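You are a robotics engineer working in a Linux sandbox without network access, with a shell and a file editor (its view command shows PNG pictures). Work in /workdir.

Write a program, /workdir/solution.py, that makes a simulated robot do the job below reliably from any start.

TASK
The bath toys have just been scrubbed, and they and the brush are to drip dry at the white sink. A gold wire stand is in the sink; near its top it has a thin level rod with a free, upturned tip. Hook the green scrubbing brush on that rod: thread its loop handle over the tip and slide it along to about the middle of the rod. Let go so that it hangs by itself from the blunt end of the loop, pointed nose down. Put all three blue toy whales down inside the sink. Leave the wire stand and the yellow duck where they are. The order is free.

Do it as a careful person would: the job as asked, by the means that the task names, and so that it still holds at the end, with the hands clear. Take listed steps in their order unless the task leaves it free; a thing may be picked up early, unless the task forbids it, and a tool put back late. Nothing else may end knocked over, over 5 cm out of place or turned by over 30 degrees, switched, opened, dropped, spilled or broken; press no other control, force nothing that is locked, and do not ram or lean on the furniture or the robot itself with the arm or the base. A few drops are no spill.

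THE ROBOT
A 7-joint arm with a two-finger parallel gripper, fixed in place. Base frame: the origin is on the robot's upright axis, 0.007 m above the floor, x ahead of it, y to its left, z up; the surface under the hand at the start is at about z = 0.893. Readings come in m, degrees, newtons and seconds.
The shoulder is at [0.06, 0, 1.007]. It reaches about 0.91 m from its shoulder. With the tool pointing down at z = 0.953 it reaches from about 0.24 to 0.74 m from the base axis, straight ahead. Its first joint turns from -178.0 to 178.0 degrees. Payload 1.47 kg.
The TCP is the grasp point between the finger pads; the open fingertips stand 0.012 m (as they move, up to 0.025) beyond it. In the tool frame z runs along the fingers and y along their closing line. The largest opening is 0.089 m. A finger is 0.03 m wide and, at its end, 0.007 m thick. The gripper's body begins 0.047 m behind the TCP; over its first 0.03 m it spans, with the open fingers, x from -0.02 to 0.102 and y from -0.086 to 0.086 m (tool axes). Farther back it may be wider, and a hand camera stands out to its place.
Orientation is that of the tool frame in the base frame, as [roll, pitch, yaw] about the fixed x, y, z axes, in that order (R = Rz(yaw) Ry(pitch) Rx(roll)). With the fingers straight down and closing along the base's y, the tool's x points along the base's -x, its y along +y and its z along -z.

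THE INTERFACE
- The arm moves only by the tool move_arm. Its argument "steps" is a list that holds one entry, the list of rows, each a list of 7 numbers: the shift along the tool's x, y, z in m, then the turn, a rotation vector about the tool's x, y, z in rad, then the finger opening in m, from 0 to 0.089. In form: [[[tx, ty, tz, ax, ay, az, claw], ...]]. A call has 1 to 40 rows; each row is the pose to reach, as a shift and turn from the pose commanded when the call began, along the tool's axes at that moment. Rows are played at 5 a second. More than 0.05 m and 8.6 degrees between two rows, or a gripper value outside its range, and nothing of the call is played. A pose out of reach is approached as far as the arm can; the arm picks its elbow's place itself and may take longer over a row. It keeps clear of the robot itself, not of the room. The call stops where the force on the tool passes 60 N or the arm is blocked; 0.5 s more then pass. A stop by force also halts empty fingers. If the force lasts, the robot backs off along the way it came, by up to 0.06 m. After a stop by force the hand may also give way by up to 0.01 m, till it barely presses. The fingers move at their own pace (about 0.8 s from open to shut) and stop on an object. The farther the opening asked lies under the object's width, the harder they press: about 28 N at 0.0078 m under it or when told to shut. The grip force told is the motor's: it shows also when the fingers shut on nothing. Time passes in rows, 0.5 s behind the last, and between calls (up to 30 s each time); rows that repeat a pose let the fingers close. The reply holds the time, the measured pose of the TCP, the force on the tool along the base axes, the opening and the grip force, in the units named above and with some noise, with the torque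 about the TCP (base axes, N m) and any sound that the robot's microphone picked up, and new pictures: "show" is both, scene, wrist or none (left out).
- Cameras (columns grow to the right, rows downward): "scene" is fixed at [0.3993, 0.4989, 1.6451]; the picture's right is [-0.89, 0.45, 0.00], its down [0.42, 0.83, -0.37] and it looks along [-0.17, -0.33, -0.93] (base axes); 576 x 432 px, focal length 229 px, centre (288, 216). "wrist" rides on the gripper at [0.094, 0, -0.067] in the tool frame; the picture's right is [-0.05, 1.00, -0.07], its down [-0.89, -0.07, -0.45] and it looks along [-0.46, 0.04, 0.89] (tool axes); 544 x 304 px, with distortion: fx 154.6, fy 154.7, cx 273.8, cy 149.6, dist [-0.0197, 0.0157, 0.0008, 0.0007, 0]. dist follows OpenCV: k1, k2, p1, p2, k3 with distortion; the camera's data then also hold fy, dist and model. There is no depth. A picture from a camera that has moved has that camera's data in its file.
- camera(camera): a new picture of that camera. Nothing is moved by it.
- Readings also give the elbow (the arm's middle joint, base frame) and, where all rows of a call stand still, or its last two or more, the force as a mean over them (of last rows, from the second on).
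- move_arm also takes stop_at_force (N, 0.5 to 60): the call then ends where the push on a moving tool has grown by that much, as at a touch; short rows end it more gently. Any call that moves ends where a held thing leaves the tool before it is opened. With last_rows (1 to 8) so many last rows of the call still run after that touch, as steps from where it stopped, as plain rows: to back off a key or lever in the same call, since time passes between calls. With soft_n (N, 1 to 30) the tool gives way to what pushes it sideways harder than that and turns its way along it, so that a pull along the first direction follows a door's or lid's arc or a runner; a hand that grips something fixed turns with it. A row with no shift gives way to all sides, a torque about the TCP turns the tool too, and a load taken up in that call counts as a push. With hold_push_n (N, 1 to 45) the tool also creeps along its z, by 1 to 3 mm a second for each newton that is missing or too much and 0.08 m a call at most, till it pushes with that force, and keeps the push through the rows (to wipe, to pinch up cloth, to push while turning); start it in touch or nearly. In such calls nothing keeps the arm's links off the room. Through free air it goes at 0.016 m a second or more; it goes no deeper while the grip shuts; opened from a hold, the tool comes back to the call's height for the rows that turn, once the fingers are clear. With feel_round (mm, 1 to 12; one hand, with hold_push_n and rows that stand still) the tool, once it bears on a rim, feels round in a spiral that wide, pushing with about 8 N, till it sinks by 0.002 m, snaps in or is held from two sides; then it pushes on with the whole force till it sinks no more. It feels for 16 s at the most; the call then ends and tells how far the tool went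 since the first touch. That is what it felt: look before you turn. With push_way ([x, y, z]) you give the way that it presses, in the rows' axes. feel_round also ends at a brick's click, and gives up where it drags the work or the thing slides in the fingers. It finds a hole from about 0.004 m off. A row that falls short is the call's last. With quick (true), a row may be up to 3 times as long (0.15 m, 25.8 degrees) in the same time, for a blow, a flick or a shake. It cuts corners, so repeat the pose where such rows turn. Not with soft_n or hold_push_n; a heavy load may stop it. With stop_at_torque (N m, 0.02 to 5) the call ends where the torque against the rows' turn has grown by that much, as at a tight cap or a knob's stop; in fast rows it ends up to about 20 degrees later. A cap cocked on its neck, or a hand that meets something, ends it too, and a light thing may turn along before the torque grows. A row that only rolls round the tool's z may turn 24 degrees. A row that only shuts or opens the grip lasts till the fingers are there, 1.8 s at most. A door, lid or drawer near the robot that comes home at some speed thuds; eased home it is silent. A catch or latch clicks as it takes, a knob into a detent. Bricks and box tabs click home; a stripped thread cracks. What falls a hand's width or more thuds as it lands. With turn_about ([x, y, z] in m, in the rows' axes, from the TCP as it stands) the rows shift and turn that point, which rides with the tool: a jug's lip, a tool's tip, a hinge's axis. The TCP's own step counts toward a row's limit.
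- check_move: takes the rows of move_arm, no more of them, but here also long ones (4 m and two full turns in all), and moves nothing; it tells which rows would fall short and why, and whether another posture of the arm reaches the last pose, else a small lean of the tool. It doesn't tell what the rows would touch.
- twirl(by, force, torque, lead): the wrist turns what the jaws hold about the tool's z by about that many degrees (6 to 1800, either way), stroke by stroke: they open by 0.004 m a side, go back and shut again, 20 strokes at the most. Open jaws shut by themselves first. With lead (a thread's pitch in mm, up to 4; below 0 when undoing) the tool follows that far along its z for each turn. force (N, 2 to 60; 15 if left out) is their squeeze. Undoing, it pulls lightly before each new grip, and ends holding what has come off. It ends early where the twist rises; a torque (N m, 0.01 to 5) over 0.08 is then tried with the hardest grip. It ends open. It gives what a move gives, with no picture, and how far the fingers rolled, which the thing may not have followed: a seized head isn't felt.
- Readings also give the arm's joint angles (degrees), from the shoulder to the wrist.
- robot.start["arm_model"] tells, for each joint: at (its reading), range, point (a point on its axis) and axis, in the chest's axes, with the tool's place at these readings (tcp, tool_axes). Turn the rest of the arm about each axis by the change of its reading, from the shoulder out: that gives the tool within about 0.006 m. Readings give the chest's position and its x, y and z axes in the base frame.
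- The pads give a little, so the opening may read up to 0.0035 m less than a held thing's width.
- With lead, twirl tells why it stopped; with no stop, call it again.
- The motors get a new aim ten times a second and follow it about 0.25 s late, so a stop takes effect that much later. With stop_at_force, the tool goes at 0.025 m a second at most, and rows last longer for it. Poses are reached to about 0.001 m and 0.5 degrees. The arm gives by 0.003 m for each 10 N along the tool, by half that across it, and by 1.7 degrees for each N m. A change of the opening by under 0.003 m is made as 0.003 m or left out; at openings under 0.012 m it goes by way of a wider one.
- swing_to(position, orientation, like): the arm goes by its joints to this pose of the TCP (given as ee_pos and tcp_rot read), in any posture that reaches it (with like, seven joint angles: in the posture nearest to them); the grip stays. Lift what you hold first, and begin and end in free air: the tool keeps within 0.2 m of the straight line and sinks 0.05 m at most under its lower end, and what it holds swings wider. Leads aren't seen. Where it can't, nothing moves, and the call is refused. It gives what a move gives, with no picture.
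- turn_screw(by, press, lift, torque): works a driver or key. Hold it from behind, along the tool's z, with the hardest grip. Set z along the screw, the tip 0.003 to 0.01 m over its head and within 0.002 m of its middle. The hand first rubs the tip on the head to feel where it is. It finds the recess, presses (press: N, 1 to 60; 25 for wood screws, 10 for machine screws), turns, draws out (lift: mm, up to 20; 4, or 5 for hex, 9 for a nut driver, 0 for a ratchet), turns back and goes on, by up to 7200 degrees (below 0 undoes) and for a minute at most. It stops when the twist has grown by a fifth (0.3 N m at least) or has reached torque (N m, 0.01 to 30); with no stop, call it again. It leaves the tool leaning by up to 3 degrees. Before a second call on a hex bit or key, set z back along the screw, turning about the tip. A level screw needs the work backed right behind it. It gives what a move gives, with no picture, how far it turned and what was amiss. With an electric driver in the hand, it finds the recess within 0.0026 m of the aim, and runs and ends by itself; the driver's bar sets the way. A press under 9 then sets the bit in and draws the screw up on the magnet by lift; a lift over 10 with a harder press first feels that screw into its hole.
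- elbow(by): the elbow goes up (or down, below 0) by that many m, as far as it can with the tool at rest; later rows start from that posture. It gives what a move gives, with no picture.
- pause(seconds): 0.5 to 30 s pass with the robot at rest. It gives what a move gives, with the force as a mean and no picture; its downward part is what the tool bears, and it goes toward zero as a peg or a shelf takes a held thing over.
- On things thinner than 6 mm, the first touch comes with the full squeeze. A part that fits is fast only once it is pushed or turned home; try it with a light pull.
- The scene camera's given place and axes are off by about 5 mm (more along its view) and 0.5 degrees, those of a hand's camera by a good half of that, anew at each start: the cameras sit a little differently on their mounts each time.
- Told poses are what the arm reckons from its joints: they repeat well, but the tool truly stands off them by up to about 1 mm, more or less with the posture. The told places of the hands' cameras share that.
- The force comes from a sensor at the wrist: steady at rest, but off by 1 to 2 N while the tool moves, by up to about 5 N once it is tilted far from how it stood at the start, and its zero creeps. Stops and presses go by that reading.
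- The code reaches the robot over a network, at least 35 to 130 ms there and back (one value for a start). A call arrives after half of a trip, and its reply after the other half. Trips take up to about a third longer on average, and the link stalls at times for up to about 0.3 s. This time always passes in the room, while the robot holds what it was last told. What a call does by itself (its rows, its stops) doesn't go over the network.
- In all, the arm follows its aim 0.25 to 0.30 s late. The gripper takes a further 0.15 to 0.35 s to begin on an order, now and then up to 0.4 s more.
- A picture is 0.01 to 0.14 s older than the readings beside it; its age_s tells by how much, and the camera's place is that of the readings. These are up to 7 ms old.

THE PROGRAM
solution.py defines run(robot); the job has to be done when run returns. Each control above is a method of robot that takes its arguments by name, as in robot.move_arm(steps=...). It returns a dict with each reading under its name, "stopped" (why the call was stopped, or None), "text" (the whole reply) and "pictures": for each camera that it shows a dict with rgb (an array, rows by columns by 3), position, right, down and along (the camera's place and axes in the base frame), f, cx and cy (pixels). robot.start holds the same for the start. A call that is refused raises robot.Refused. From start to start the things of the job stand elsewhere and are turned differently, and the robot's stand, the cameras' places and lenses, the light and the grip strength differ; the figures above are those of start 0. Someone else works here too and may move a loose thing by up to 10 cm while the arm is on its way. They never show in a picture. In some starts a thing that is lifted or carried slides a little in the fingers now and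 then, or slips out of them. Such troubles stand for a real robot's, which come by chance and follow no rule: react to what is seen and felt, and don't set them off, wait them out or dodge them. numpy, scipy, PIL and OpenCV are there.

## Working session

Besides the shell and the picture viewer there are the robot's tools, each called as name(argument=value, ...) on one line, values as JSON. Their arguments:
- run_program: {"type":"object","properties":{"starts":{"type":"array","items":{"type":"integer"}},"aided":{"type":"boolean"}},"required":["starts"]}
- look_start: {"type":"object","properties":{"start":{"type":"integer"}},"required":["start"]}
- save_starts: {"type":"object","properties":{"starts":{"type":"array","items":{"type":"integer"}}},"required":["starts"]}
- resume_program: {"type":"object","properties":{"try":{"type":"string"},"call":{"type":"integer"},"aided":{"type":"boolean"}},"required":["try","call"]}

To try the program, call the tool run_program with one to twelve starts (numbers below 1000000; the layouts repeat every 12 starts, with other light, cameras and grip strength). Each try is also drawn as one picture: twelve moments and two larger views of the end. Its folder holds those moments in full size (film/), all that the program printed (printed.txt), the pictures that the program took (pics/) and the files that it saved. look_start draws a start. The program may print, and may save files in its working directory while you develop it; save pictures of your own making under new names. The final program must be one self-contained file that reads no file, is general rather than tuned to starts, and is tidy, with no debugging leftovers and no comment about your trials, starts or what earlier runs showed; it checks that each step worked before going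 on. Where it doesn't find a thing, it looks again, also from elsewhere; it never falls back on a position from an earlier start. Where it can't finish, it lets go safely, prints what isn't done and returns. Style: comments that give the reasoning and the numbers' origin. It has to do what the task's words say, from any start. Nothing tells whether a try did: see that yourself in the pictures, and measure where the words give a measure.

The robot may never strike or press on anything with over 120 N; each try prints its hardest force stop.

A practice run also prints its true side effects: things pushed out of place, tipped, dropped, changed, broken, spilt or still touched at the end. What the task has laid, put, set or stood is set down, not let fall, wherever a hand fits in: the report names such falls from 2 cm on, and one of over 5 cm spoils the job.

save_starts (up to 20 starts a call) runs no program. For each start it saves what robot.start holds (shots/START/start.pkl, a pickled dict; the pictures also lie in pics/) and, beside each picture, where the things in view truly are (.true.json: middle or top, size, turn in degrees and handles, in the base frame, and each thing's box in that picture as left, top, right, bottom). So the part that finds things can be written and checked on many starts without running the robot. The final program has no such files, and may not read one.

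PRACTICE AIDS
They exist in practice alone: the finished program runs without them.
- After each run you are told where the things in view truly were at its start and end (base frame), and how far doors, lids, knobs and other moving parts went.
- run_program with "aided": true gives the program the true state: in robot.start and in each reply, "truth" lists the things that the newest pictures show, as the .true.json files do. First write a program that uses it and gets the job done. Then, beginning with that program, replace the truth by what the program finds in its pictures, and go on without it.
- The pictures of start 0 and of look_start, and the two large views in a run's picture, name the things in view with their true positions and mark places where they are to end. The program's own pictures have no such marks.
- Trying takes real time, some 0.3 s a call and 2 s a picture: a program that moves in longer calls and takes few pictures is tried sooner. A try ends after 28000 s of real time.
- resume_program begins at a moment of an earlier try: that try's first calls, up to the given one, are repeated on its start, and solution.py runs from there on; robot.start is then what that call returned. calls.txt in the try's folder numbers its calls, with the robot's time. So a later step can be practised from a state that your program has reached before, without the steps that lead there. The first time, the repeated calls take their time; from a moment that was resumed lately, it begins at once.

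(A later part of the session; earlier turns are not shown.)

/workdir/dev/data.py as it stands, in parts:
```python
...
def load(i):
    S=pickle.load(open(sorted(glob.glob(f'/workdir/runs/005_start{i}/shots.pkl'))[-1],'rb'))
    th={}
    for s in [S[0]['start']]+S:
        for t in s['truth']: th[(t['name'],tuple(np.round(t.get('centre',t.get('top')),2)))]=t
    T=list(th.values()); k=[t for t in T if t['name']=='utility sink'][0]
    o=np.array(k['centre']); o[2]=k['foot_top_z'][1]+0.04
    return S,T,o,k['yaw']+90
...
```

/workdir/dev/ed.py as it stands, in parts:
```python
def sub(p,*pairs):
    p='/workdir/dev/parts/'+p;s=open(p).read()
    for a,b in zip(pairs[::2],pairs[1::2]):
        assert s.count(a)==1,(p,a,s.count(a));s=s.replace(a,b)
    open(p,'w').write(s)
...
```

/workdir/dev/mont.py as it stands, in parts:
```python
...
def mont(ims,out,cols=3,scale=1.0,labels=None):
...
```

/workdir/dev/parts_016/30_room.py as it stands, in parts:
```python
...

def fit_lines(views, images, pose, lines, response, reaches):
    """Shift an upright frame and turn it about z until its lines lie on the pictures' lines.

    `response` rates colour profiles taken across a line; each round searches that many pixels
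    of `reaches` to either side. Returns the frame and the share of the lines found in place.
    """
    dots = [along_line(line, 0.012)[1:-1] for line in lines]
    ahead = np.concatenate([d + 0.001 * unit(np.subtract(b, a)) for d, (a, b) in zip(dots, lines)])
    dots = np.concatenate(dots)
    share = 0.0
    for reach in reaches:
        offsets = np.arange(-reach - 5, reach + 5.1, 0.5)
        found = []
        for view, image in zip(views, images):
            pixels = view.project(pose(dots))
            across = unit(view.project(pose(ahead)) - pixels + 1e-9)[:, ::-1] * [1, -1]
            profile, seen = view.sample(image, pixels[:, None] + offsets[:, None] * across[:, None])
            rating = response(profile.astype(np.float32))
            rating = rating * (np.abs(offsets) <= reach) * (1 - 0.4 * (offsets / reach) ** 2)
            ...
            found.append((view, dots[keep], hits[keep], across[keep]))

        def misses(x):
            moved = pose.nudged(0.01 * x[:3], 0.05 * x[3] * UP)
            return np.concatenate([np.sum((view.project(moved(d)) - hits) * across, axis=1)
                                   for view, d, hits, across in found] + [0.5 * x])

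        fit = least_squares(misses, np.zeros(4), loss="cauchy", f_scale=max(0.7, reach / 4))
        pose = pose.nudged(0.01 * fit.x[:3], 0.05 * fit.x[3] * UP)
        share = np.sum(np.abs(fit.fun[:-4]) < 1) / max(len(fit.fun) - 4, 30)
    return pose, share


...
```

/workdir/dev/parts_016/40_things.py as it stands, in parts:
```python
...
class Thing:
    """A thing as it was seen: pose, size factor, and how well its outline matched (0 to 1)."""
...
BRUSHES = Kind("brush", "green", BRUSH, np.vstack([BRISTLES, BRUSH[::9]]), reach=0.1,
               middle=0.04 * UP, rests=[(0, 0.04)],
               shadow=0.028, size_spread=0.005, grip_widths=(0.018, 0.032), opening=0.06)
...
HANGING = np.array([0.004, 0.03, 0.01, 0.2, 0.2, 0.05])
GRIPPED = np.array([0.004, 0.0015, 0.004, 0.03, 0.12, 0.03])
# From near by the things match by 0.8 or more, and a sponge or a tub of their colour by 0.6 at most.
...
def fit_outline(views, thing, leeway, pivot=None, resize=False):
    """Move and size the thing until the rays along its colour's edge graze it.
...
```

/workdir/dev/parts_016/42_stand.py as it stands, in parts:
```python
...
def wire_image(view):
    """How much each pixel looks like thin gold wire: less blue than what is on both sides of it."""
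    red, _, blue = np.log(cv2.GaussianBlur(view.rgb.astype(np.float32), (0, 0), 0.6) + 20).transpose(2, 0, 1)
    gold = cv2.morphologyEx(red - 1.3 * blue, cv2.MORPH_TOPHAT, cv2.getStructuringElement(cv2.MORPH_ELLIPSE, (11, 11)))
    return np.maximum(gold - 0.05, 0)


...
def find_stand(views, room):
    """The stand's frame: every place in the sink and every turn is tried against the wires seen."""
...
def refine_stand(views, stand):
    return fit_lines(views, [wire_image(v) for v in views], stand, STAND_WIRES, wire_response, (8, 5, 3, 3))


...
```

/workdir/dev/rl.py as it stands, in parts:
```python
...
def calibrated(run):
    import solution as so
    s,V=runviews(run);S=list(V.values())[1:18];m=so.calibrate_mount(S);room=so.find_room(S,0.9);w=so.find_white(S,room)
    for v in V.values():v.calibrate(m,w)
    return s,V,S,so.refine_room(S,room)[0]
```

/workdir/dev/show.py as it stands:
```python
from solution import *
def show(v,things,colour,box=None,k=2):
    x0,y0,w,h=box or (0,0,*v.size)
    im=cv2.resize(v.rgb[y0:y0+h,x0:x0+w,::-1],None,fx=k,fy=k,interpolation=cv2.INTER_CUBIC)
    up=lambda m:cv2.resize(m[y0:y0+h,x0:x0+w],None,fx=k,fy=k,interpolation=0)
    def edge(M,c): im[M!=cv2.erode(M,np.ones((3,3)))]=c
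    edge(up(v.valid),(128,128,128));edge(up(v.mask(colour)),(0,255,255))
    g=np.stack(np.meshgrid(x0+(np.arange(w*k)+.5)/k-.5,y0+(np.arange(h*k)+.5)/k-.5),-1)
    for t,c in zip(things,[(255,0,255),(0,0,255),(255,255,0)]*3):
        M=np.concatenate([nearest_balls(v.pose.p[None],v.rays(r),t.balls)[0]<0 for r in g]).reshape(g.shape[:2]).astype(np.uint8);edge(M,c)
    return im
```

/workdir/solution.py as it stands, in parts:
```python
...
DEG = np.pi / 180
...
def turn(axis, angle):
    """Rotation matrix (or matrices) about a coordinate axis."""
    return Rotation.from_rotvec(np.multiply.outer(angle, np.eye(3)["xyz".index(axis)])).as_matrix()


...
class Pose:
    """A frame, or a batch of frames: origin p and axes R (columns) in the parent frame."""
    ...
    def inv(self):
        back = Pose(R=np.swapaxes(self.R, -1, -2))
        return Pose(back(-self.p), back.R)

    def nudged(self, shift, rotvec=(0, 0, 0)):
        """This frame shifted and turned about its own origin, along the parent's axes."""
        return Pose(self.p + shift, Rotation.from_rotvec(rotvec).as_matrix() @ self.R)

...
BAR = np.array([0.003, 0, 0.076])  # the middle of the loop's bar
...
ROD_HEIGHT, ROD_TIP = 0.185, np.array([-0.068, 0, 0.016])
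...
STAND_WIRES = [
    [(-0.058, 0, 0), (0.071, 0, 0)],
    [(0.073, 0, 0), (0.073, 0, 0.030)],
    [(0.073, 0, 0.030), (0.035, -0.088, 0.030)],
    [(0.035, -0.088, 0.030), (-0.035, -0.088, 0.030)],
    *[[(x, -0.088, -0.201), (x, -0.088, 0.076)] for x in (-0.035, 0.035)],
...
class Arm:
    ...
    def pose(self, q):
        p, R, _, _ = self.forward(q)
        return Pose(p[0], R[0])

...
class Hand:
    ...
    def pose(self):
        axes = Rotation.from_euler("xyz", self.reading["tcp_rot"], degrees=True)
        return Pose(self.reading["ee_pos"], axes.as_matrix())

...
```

View /workdir/v/m.png

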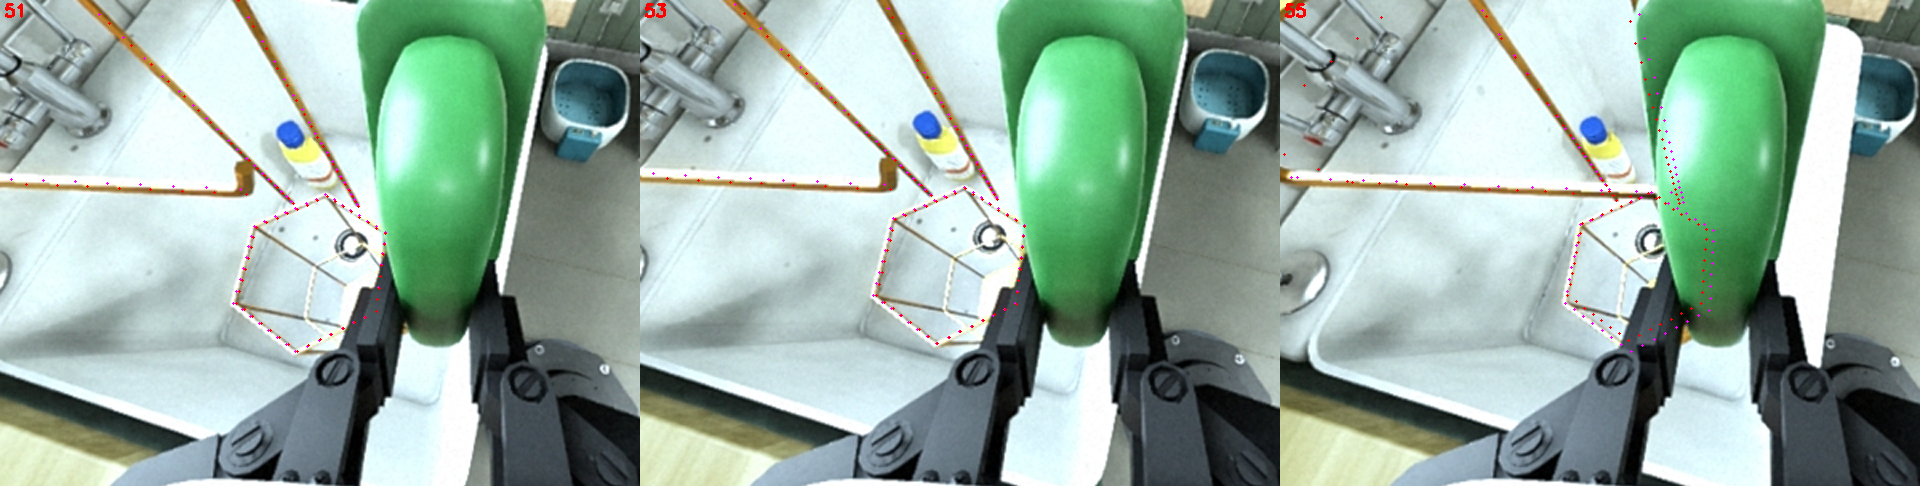

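```bash
cd /workdir && cat > /tmp/e.py <<'E'
import sys;sys.path[:0]=['/workdir/dev']
from ed import *
sub('30_room.py','lines, response, reaches):','lines, response, reaches, level=False):',
'''    """Shift an upright frame and turn it about z until its lines lie on the pictures' lines.
''','''    """Shift an upright frame (if `level`, at its height) and turn it about z until its lines lie on the pictures'.
''','    share = 0.0\n','    share, shift = 0.0, np.array([0.01, 0.01, 0 if level else 0.01])\n','pose.nudged(0.01 * x[:3]','pose.nudged(shift * x[:3]','pose.nudged(0.01 * fit.x[:3]','pose.nudged(shift * fit.x[:3]')
sub('42_stand.py','''    return fit_lines(views, [wire_image(v) for v in views], stand, STAND_WIRES, wire_response, (8, 5, 3, 3))''','''    """One view alone tells no depth, so then the stand keeps its height."""
    images = [wire_image(v) for v in views]
    return fit_lines(views, images, stand, STAND_WIRES, wire_response, (8, 5, 3, 3), level=len(views) == 1)''')
sub('40_things.py','0.004, 0.0015, 0.004, 0.03, 0.12, 0.03','0.004, 0.0015, 0.004, 0.006, 0.12, 0.006')
E
python3 /tmp/e.py; sh dev/build.sh; cat > dev/t_hang.py <<'E'
import sys,os,pickle;sys.path[:0]=['/workdir','/workdir/dev']
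from solution import *
from rl import *
np.set_printoptions(precision=1,suppress=True,linewidth=200)
for run in sys.argv[1:]:
    f=f'/tmp/h_{run}.pkl'
    if not os.path.exists(f):
        s,V,S,room=calibrated(run);os_=[v for v in S if abs(room.inv(v.pose.p)[1])<.5];st=refine_stand(os_,find_stand(os_,room))[0];H=[]
        for n,v in V.items():
            b=[t for t in v.truth if 'brush' in t['name']]
            if b and abs(v.width-.06)<.002 and b[0]['tilt']==0:
                t=b[0];held=v.tool.inv@Pose((*t['centre'][:2],t['foot_top_z'][0]),turn('z',t['yaw']*DEG));held.p[1]-=held(BAR)[1]
            if b and abs(v.width-.026)<.002:H.append((n,v,held))
        pickle.dump((st,H),open(f,'wb'))
    st,H=pickle.load(open(f,'rb'));o=[];E=[];M=[]
    for n,v,held in H:
        g=Thing(BRUSHES,v.tool@held);b=fit_outline([v],g,GRIPPED,v.tool@Pose((0,0,0.013)));M.append(b.match)
        E.append(np.r_[1000*(g.pose.inv(b.pose((-0.03,0,0.05)))-(-0.03,0,0.05)),Rotation.from_matrix(g.pose.R.T@b.pose.R).as_rotvec(degrees=True)])
        if st.inv(g.pose(BAR))[0]<-.03:
            f,sh=refine_stand([v],st);f2,sh2=refine_stand([v],st@Pose((-.015,0,0)));o.append('%.0f/%.2f (%.0f/%.2f)'%(1000*np.linalg.norm(f(ROD_TIP)-st(ROD_TIP)),sh,1000*np.linalg.norm(f2(ROD_TIP)-st(ROD_TIP-(.015,0,0))),sh2))
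    E=np.array(E);print(run[-2:],' '.join(o[1:4]),'| m%.2f'%min(M),E[np.abs(E).argmax(0),range(6)])
E
export OMP_NUM_THREADS=1; (python3 dev/t_hang.py 012_start{13,16,19,22} 016_start{24,25,26,27} > /tmp/o1 2>&1 &  python3 dev/t_hang.py 016_start{28,29,30,31,32,33,34,35} > /tmp/o2 2>&1; wait); cat /tmp/o1 /tmp/o2
```

```text
13 3/0.82 (14/0.83) 4/0.83 (13/0.83) 4/0.82 (13/0.82) | m0.93 [-2.7  0.3  3.2  0.1  5.3 -0.2]
16 5/0.77 (18/0.77) 4/0.76 (16/0.73) 4/0.90 (16/0.93) | m0.95 [-5.3 -1.7  2.9 -0.1  5.6 -0.1]
19 3/0.84 (14/0.84) 2/0.66 (14/0.69) 2/0.79 (14/0.81) | m0.90 [ 6.4  0.3 -8.1  0.  -4.1  0.1]
22 1/0.80 (13/0.82) 2/0.68 (12/0.70) 2/0.81 (12/0.83) | m0.92 [ 1.4 -0.5 -2.  -0.   4.8 -0.1]
24 2/0.86 (14/0.86) 2/0.64 (13/0.66) 2/0.69 (13/0.81) | m0.95 [ 1.7 -1.1  2.9 -0.   1.7 -0.1]
25 3/0.85 (14/0.86) 2/0.65 (16/0.70) 2/0.76 (15/0.78) | m0.90 [ 7.3  0.7 -9.6 -0.  -5.6 -0.2]
26 4/0.81 (16/0.86) 4/0.66 (15/0.64) 3/0.67 (15/0.69) | m0.91 [-2.  -1.   6.7  0.   5.2 -0.1]
27 2/0.86 (15/0.83) 2/0.65 (14/0.65) 2/0.89 (14/0.91) | m0.94 [ 2.7  0.3 -5.4 -0.  -1.4 -0.1]
28 2/0.84 (14/0.83) 1/0.82 (14/0.80) 2/0.88 (14/0.88) | m0.81 [-5.1  1.4  4.8 -0.2  8.9  0.2]
29 1/0.89 (15/0.88) 1/0.76 (15/0.82) 2/0.85 (16/0.85) | m0.94 [ 2.7 -1.6 -3.1 -0.2  6.7  0.2]
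30 1/0.89 (15/0.86) 2/0.71 (14/0.71) 2/0.82 (19/0.63) | m0.96 [-1.3 -0.5  2.4 -0.2  6.6 -0.2]
31 3/0.94 (14/0.92) 3/0.74 (14/0.75) 4/0.90 (13/0.88) | m0.94 [-2.9 -0.1 -2.3 -0.1  5.  -0.1]
32 2/0.90 (15/0.88) 1/0.68 (14/0.71) 2/0.81 (13/0.87) | m0.95 [ 2.5 -1.5 -9.3 -0.1 -7.5  0.2]
33 1/0.88 (15/0.90) 1/0.77 (15/0.77) 0/0.81 (15/0.80) | m0.93 [-2.  -0.6  2.9 -0.1  3.5  0. ]
34 2/0.89 (14/0.89) 2/0.71 (14/0.75) 2/0.82 (14/0.82) | m0.94 [ 2.2  1.  -7.4  0.  -2.3 -0.1]
35 4/0.83 (16/0.85) 4/0.75 (15/0.62) 4/0.76 (16/0.76) | m0.92 [-4.6  0.5  6.1  0.1  7.6 -0.2]
```

```bash
cd /workdir && cat > /tmp/a.py <<'E'
import sys,os,pickle,glob;sys.path[:0]=['/workdir','/workdir/dev']
from solution import *
from show import show;from mont import mont
np.set_printoptions(precision=1,suppress=True,linewidth=200)
ims=[];N=[]
for f in sorted(glob.glob('/tmp/h_*.pkl')):
    st,H=pickle.load(open(f,'rb'));n,v,held=H[1]
    t=[t for t in v.truth if 'brush' in t['name']][0]
    g=Thing(BRUSHES,v.tool@held);b=fit_outline([v],g,GRIPPED,v.tool@Pose((0,0,0.013)))
    c=(0,0,0.042)
    print(f[-6:-4],'true-held',1000*(g.pose.inv(t['centre'])-c),round(t['tilt']-np.arccos(g.pose.R[2,2])/DEG),' true-fit',1000*(b.pose.inv(t['centre'])-c),round(t['tilt']-np.arccos(b.pose.R[2,2])/DEG),t['size'],1000*(v.tool.inv@v.pose).p,v.K[0,0].round())
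    if f[-6:-4] in ('19','25','26','32'):ims.append(show(v,[g,b],'green',(150,0,250,230),k=2));N.append(f[-6:-4])
mont(ims,'v/m.png',4,1,N)
E
python3 /tmp/a.py
```

```text
13 true-held [-0.3 -0.  -0.6] 0  true-fit [ 2.9 -0.2 -2. ] -3 [0.163, 0.063, 0.084] [ 88.5   3.5 -69.8] 169.0
16 true-held [-1.2 -0.2  0. ] 0  true-fit [4.9 1.2 0.2] -5 [0.163, 0.063, 0.084] [ 85.1  -4.  -66.9] 162.0
19 true-held [ 5.6  0.5 -3.3] -8  true-fit [-0.5  0.2  1.2] -5 [0.163, 0.063, 0.084] [ 85.7  -0.8 -70.4] 163.0
22 true-held [ 0.3  0.3 -0.4] 0  true-fit [-0.3  0.1  2.8] -3 [0.163, 0.063, 0.084] [ 92.   -3.1 -65.5] 187.0
24 true-held [ 2.9 -0.5 -0.2] -4  true-fit [ 1.7  0.7 -1.9] -5 [0.163, 0.063, 0.084] [ 86.4  -1.8 -64.5] 160.0
25 true-held [ 8.   0.5 -3.7] -10  true-fit [0.4 0.1 2.3] -5 [0.163, 0.063, 0.084] [ 87.9   2.4 -68.5] 154.0
26 true-held [-0.4  0.4  0. ] 0  true-fit [ 2.6  0.9 -3.8] -5 [0.163, 0.063, 0.084] [ 86.6  -4.4 -69.5] 187.0
27 true-held [ 3.1  0.  -2.1] -6  true-fit [ 1.8  0.  -0.5] -4 [0.163, 0.063, 0.084] [ 89.8  -1.6 -70.5] 162.0
28 true-held [-0.  -0.7 -0.1] 0  true-fit [ 3.4 -0.7 -1.9] -5 [0.163, 0.063, 0.084] [ 85.    3.2 -64.2] 195.0
29 true-held [1.2 0.7 0.6] 0  true-fit [3.5 1.7 0.1] -4 [0.163, 0.063, 0.084] [ 84.8   0.7 -64.7] 152.0
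30 true-held [0.4 0.6 0.5] 0  true-fit [2.2 1.2 0. ] -4 [0.163, 0.063, 0.084] [ 85.9  -3.  -66.4] 202.0
31 true-held [-1.1 -0.  -0.1] 0  true-fit [1.3 0.1 1.9] -3 [0.163, 0.063, 0.084] [ 85.7  -3.6 -69.2] 187.0
32 true-held [ 5.9 -0.  -5.4] -12  true-fit [ 3.1  0.9 -1.2] -4 [0.163, 0.063, 0.084] [ 82.7  -4.7 -66.2] 184.0
33 true-held [ 0.6  0.3 -0.1] 0  true-fit [ 3.   0.7 -0.2] -3 [0.163, 0.063, 0.084] [ 94.3  -1.  -70.6] 171.0
34 true-held [ 4.1  0.4 -8.6] -8  true-fit [ 1.9 -0.6 -2.4] -6 [0.163, 0.063, 0.084] [ 90.8   1.7 -67.8] 177.0
35 true-held [ 0.6 -0.   0.1] 0  true-fit [ 6.1  0.  -3.3] -4 [0.163, 0.063, 0.084] [ 92.6  -4.6 -67.4] 173.0
```

```bash
cd /workdir && wc -l dev/parts/*.py && cat dev/parts/80_job.py
```

```text
   16 dev/parts/00_head.py
   36 dev/parts/05_sizes.py
   52 dev/parts/10_geometry.py
   80 dev/parts/12_shapes.py
  123 dev/parts/20_pictures.py
   89 dev/parts/30_room.py
  148 dev/parts/40_things.py
   56 dev/parts/42_stand.py
   88 dev/parts/44_clutter.py
   75 dev/parts/50_arm.py
  270 dev/parts/60_planning.py
   64 dev/parts/70_hand.py
  256 dev/parts/80_job.py
 1353 total
# ---------------------------------------------------------------- the job

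class Job:
    def __init__(self, robot):
        self.hand = Hand(robot)
        self.random = np.random.default_rng(0)
        self.room = self.stand = self.clutter = None
        self.waiting, self.done = [], []  # the things still to be moved, and those in their places
        self.bathed = 0  # the whales that were set down and then seen in the sink
        self.load = None  # the thing in the fingers, posed in the tool frame
        self.troubles = []  # the poses of the things at which something went wrong

    # ------------------------------------------------------------ looking

    def first_look(self):
        """Find the room from close to the robot's column, where nothing stands that high."""
        hand, arm = self.hand, self.hand.arm
        height = arm.shoulder[2] + 0.3
        hand.move(hand.pose.nudged((height - hand.pose.p[2]) * UP))
        roll, views = np.copysign(168 * DEG, hand.posture[6]), []
        for bearings in ((65, 25, -15, -55), (-75, -35, 5, 45)):
            for bearing in bearings:
                hand.swing(lookout(arm, bearing * DEG, 0.34, height, 0, roll))
                views.append(hand.look())
            room, share = refine_room(views, find_room(views, WORKTOP))
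            if share > 0.5:
                self.room = room
                return views
        raise Setback("sink and counter are not found")

    def survey(self):
        """Look the whole place over, each time from other lookouts, and sort out what is where."""
        hand, first = self.hand, self.stand is None
        views = self.first_look() if first else []
        postures = survey_postures(hand.arm, self.room, np.copysign(168 * DEG, hand.posture[6]),
                                   0 if first else self.random.uniform(-0.06, 0.06))
        if not first:
            self.travel(postures[0])
            hand.grip(WIDE_OPEN)
        for posture in postures:
            hand.swing(posture)
            views.append(hand.look())
        if first:
            hand.mount, hand.white = calibrate_mount(views), find_white(views, self.room)
            for view in views:
                view.calibrate(hand.mount, hand.white)
            self.room = refine_room(views, find_room(views, WORKTOP))[0]
        self.take_stock(views)

    def take_stock(self, views):
        room = self.room
        over_counter = [v for v in views if room.inv(v.pose.p)[1] > 0.2]
        over_sink = [v for v in views if abs(room.inv(v.pose.p)[1]) < 0.5]
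        stand, share = refine_stand(over_sink, find_stand(over_sink, room))
        if share < 0.4:
            raise Setback("the wire stand is not found")
        counter = room(level_grid((COUNTER_FRONT - 0.02, WALL), (COUNTER_END, 1.2), 0, 0.004))
        basin = room(level_grid(SINK_X, (-SINK_SIDE, SINK_SIDE), SINK_FLOOR, 0.004))
        brush = find_hanging(over_sink, stand)
        hanging = [brush] if brush.match > FAIR and abs(stand.inv(brush.pose(BAR))[0]) < 0.03 else []
        # From up here whales that touch in the sink merge into one; those set down were seen from near by.
        known = [t for t in self.done if t.kind is WHALES]
        bathing = max(matching(find_things(over_sink, WHALES, basin, 3), FAIR), known, key=len)
        whales = matching(find_things(over_counter, WHALES, counter, 3), GOOD)[:3 - self.bathed]
        self.done = hanging + bathing[:3 - len(whales)]
        self.waiting = matching(find_things(over_counter, BRUSHES, counter, 1), GOOD)[:1 - len(hanging)] + whales
        self.stand = stand
        self.clutter = np.vstack([counter_clutter(views, room, self.waiting),
                                  sink_clutter(over_sink, room, stand, self.done)])

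    def check_grip(self):
        if self.hand.width < self.load.kind.grip_widths[0]:
            raise Setback(f"the {self.load.kind.name} has slipped out")

    def look_at_load(self, held):
        """See how the brush sits in the fingers that took it at `held`: it may have slid since."""
        view = self.hand.look()
        self.check_grip()
        brush = fit_outline([view], Thing(BRUSHES, view.tool @ held), GRIPPED, view.tool @ Pose((0, 0, 0.013)))
        if brush.match < GOOD:
            raise Setback("the brush does not sit in the fingers as it should")
        self.load.pose = view.tool.inv @ brush.pose
        return view

    def check_stand(self, view, stand, distance):
        """The stand as this view shows it, which has to be where it was. It slides too easily to be felt."""
        seen, share = refine_stand([view], stand)
        if share < 0.55 or np.linalg.norm((seen(ROD_TIP) - stand(ROD_TIP))[:2]) > distance:
            raise Setback("the wire stand is not where it was")
        return seen

    # ------------------------------------------------------------ moving

    def planner(self, but=None):
        solids = [placed(t.pose, t.kind.bulk, t.scale) for t in self.waiting + self.done if t is not but]
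        return Planner(self.hand.arm, self.room, self.clutter, [placed(self.stand, STAND), *solids], self.random)

    def travel(self, posture):
        hand, load, planner = self.hand, self.load, self.planner()
        balls = hand.arm.hand(hand.width)
        if load:
            balls = np.vstack([balls, placed(load.pose, load.kind.bulk, load.scale)])
        for _ in range(3):
            route, risk = planner.route(hand.posture, posture, balls, load is not None)
            if risk < 1 + planner.risk(np.array([hand.posture, posture]), balls).max():
                break
        else:
            raise Setback("there is no free way for the arm")
        for node in route:
            hand.swing(node)

    def pick_up(self, plan, thing):
        hand, kind = self.hand, thing.kind
        hand.grip(kind.opening)
        self.travel(plan.postures[-1])
        seen, grips = thing, [thing.pose.inv @ pose for pose in plan.way]

        def look_again(distance):
            guess = Thing(kind, Pose((*seen.pose.p[:2], thing.pose.p[2]), seen.pose.R), thing.scale)
            now = fit_resting([hand.look()], guess)
            if now.match < FAIR or not now.pose.near(seen.pose, distance, 2 * distance / kind.reach):
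                raise Setback(f"the {kind.name} is not where it was")
            return now

        try:  # somebody may be moving it just now, so it is looked at before each step down
            for grip, distance in zip(grips[::-1], (0.012, 0.005, 0.007)):
                seen = look_again(distance)
                if not hand.move(seen.pose @ grip, touch=5):
                    raise Setback(f"the fingers met something beside the {kind.name}")
            look_again(0.009)
            hand.grip(0)
            if not kind.grip_widths[0] < hand.width < kind.grip_widths[1]:
                hand.grip(kind.opening)
                raise Setback(f"the fingers missed the {kind.name}")
            self.waiting.remove(thing)
            self.load = Thing(kind, grips[0].inv, thing.scale)
        finally:
            hand.move(seen.pose @ grips[-1], 0.08)
        self.check_grip()

    def lower(self, goal, margin):
        """Let the load down until it bears on something near the goal; False if nothing is felt."""
        felt = not (self.hand.move(goal.nudged(margin * UP), touch=3)
                    and self.hand.move(goal.nudged(-margin * UP), 0.007, touch=2.5))
        self.check_grip()
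        return felt

    def let_go(self, opening):
        """Open the fingers; returns the thing as it was left."""
        hand, load = self.hand, self.load
        hand.grip(opening)
        self.load = None
        return Thing(load.kind, hand.pose @ load.pose, load.scale)

    def hang_up(self, plan):
        hand, held, stand = self.hand, self.load.pose, self.stand
        *threading, middle, lowered, away = [pose @ held for pose in plan.way]
        self.travel(plan.postures[0])
        passed = []
        try:
            for brush in (*threading, middle):
                stand = self.check_stand(self.look_at_load(held), stand, 0.008)
                if not hand.move(brush @ self.load.pose.inv, touch=3):
                    raise Setback("the brush caught on the stand")
                passed.append(hand.pose)
            self.look_at_load(held)
            if not self.lower(lowered @ self.load.pose.inv, 0.012):
                raise Setback("the rod does not bear the brush")
        except Setback:
            for pose in passed[::-1]:
                hand.move(pose, 0.04)
            raise
        brush = self.let_go(BRUSHES.opening)
        hand.move(hand.pose.nudged(away.p - lowered.p), 0.06)
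        brush = fit_outline([hand.look()], brush, HANGING)
        self.done.append(brush)
        if brush.match < FAIR:
            raise Setback("the brush is not seen on the rod")

    def set_down(self, plan):
        hand = self.hand
        self.travel(plan.postures[-1])
        try:
            if not hand.move(plan.way[1]):
                raise Setback("the hand was stopped in the sink")
            self.check_grip()
            goal, spot = plan.way[0], self.room.inv @ plan.way[0] @ self.load.pose
            if spot.p[2] - depth_below(spot.R, WHALE) < SINK_FLOOR + 0.004:
                self.lower(goal, 0.012)
            else:
                hand.move(goal, touch=3)
            whale = self.let_go(hand.width + 0.018)
            hand.move(plan.way[2], 0.08)
            whale = find_at([hand.look()], WHALES, (*whale.pose.p[:2], self.room.p[2] + SINK_FLOOR))
        finally:
            hand.move(plan.way[-1])
        if whale.match < FAIR:
            raise Setback("the whale is not seen where it was set down")
        self.done.append(whale)
        self.bathed += 1

    def put_back(self, plan, thing):
        """Set the load down again where it was picked up."""
        self.travel(plan.postures[-1])
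        self.lower(thing.pose @ self.load.pose.inv, 0.02)
        self.waiting.append(self.let_go(thing.kind.opening))
        self.hand.move(plan.way[-1], 0.08)

    def deliver(self, thing):
        """Take a thing to its place. After a setback the hand is empty again."""
        planner = self.planner(but=thing)
        is_brush = thing.kind is BRUSHES
        taking, leaving = plan_brush(planner, thing, self.stand) if is_brush else plan_whale(planner, thing)
        try:
            if not (taking.cost < 8 and leaving.cost < 15):
                raise Setback(f"there is no room to move the {thing.kind.name}")
            self.pick_up(taking, thing)
            (self.hang_up if is_brush else self.set_down)(leaving)
        except Setback:
            self.troubles.append(thing.pose)
            if self.load and self.hand.width > 0.005:
                self.hand.grip(0)
            if self.load and self.hand.width > 0.005:
                self.put_back(taking, thing)
            self.load = None
            raise

    def agenda(self):
        """The brush first, while nothing lies under the rod, then the nearest whale; what gave trouble, last."""
        return sorted(self.waiting, key=lambda t: (
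            sum(t.pose.near(pose, 0.02, np.inf) for pose in self.troubles), t.kind is WHALES,
            np.linalg.norm(t.pose.p - self.hand.arm.shoulder)))

    def undone(self):
        whales = 3 - sum(t.kind is WHALES for t in self.done)
        return (["the brush does not hang at the middle of the rod"] * all(t.kind is WHALES for t in self.done)
                + [f"{whales} of the whales are not in the sink"] * (whales > 0))


def run(robot):
    job, fruitless = Job(robot), 0
    for rounds_left in range(11, -1, -1):
        try:
            fruitless += 1
            job.survey()  # the last survey is the check of the whole job, and leaves the hand clear
            if not job.undone():
                print("The brush hangs on the rod and the whales are in the sink.")
                return
            for thing in job.agenda() if rounds_left else []:
                fruitless = 0
                job.deliver(thing)
        except (Setback, robot.Refused) as setback:
            print(f"Looking again: {setback}.")
        if fruitless == 3:
            break
    print(f"Not done: {' and '.join(job.undone()) or 'the last check'}.")
```

```bash
cd /workdir && cat dev/parts/00_head.py dev/parts/05_sizes.py dev/parts/70_hand.py; cat dev/ed.py dev/build.sh
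```

```text
"""Hang the scrubbing brush on the wire stand and set the three whales in the sink.

Lengths are in metres and angles in radians unless a name says otherwise.
"""
from typing import NamedTuple

import cv2
import numpy as np
from scipy import ndimage
from scipy.optimize import least_squares
from scipy.sparse.csgraph import dijkstra
from scipy.spatial import cKDTree
from scipy.spatial.transform import Rotation

UP = np.array([0.0, 0.0, 1.0])
DEG = np.pi / 180
# ---------------------------------------------------------------- shapes
# All sizes were measured by triangulation in wrist pictures. They give shapes only:
# where each thing stands is found anew.

# Room frame: the origin is over the middle of the sink unit, level with the counter;
# x points to the wall and y along the counter that the things lie on.
COUNTER_FRONT, COUNTER_END, WALL = -0.364, 0.295, 0.295
WORKTOP = 0.9  # the usual height of a counter: only the first guess of the fit
RIM, SINK_FLOOR = -0.04, -0.35
ROOM_EDGES = [
    [(COUNTER_FRONT, 0.31, 0), (COUNTER_FRONT, 0.65, 0)],
    [(COUNTER_FRONT, 0.65, 0), (COUNTER_FRONT, 1.10, 0)],
    [(-0.35, COUNTER_END, 0), (-0.10, COUNTER_END, 0)],
    [(-0.10, COUNTER_END, 0), (0.25, COUNTER_END, 0)],
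    [(-0.307, -0.24, RIM), (-0.307, 0.22, RIM)],  # the rim's front
    [(-0.27, -0.28, RIM), (0.15, -0.28, RIM)],  # the rim's far side
    [(-0.322, -0.60, 0), (-0.322, -0.31, 0)],  # the front of the counter beyond the sink
]
TALLEST = 0.26
SINK_X, SINK_SIDE = (-0.275, 0.155), 0.25
DRAIN = np.array([[-0.025, 0, SINK_FLOOR - 0.02, 0.058]])
FURNITURE = np.array([  # boxes: x, y and z from and to
    [(COUNTER_FRONT, 1), (COUNTER_END, 2), (-1, 0)],
    [(-0.322, 1), (-2, -0.29), (-1, 0.005)],  # the counter beyond the sink
    [(-0.322, 1), (-2, -0.34), (-1, TALLEST)],  # and whatever may stand on it
    [(-0.307, -0.277), (-0.3, 0.3), (-1, RIM)],  # the sink's four walls and its floor
    [(SINK_X[1], 1), (-0.3, 0.3), (-1, RIM)],
    [(-0.307, 1), (SINK_SIDE, 0.4), (-1, RIM)],
    [(-0.307, 1), (-0.4, -SINK_SIDE), (-1, RIM)],
    [(-0.307, 1), (-0.3, 0.3), (-1, SINK_FLOOR)],
    [(0.03, 1), (-0.04, 0.04), (0.17, 0.33)],  # the tap's spout
    [(0.15, 1), (-0.12, 0.12), (-1, 0.2)],  # and its handles
    [(WALL, 1), (-2, 2), (-1, 2)],
    [(0.17, 1), (-2, 2), (0.24, 2)],  # the window sill
    [(0.04, 1), (0.8, 2), (0.45, 2)],  # the wall shelf
])
# ---------------------------------------------------------------- the robot

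class Setback(Exception):
    """A step did not go as planned; the place has to be looked over before going on."""


class Hand:
    """The robot's controls, in terms of postures and base-frame poses."""

    def __init__(self, robot):
        self.robot, self.reading, self.opening = robot, robot.start, WIDE_OPEN
        self.mount, self.white = Pose(), np.ones(3, np.float32)
        self.arm = Arm(robot.start, self.pose.inv @ self.look().pose)

    @property
    def pose(self):
        axes = Rotation.from_euler("xyz", self.reading["tcp_rot"], degrees=True)
        return Pose(self.reading["ee_pos"], axes.as_matrix())

    @property
    def posture(self):
        return np.radians(self.reading["joint angles"])

    @property
    def width(self):
        return self.reading["gripper_width"]

    def look(self):
        self.reading = {**self.reading, **self.robot.camera(camera="wrist")}
        return View(self.reading["pictures"]["wrist"], self.pose, self.width, self.mount, self.white)

    def grip(self, opening):
        self.opening = float(opening)
        self.reading = self.robot.move_arm(steps=[[[0, 0, 0, 0, 0, 0, self.opening]] * 3])

    def move(self, goal, speed=0.12, touch=None):
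        """Go straight to a pose, or until the force has grown by `touch`; True if it was reached."""
        step = self.pose.inv @ goal
        step = np.r_[step.p, Rotation.from_matrix(step.R).as_rotvec()]
        count = max(min(np.linalg.norm(step[:3]) / (0.2 * speed), 39), np.linalg.norm(step[3:]) / (5 * DEG))
        rows = [[*(share * step).tolist(), self.opening] for share in np.linspace(0, 1, int(count) + 2)[1:]]
        self.reading = self.robot.move_arm(steps=[rows], **({"stop_at_force": touch} if touch else {}))
        return not self.reading["stopped"]

    def swing(self, posture, halvings=3):
        """Go to a posture by the joints, in halves where the tool would stray from the straight line."""
        start, goal = self.posture, self.arm.pose(posture)
        path = self.arm.forward(np.linspace(start, posture, 15))[0]
        stray = np.linalg.norm(path - np.linspace(path[0], path[-1], 15), axis=1).max()
        sink = path[[0, -1], 2].min() - path[:, 2].min()
        if (stray < 0.12 and sink < 0.03) or not halvings:  # swing_to allows 0.2 and 0.05
            try:
                self.reading = self.robot.swing_to(
                    position=goal.p.tolist(), like=np.degrees(posture).tolist(),
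                    orientation=Rotation.from_matrix(goal.R).as_euler("xyz", degrees=True).tolist())
            except self.robot.Refused as refusal:
                if not halvings:
                    raise Setback(f"the arm finds no way ({refusal})") from refusal
            else:
                if self.reading["stopped"]:
                    raise Setback(f"the arm was stopped ({self.reading['stopped']})")
                return
        self.swing((start + posture) / 2, halvings - 1)
        self.swing(posture, halvings - 1)
def sub(p,*pairs):
    p='/workdir/dev/parts/'+p;s=open(p).read()
    for a,b in zip(pairs[::2],pairs[1::2]):
        assert s.count(a)==1,(p,a,s.count(a));s=s.replace(a,b)
    open(p,'w').write(s)
def between(p,a,b,new):
    p='/workdir/dev/parts/'+p;s=open(p).read();i=s.index(a);j=s.index(b,i) if b else len(s)
    open(p,'w').write(s[:i]+new+s[j:])
cd /workdir; python3 - <<'P'
import glob
open('solution.py','w').write('\n\n\n'.join(open(f).read().strip('\n') for f in sorted(glob.glob('dev/parts/*.py')))+'\n')
P
if [ "$1" = dbg ]; then cat dev/debug_tail.py >> solution.py; fi
```

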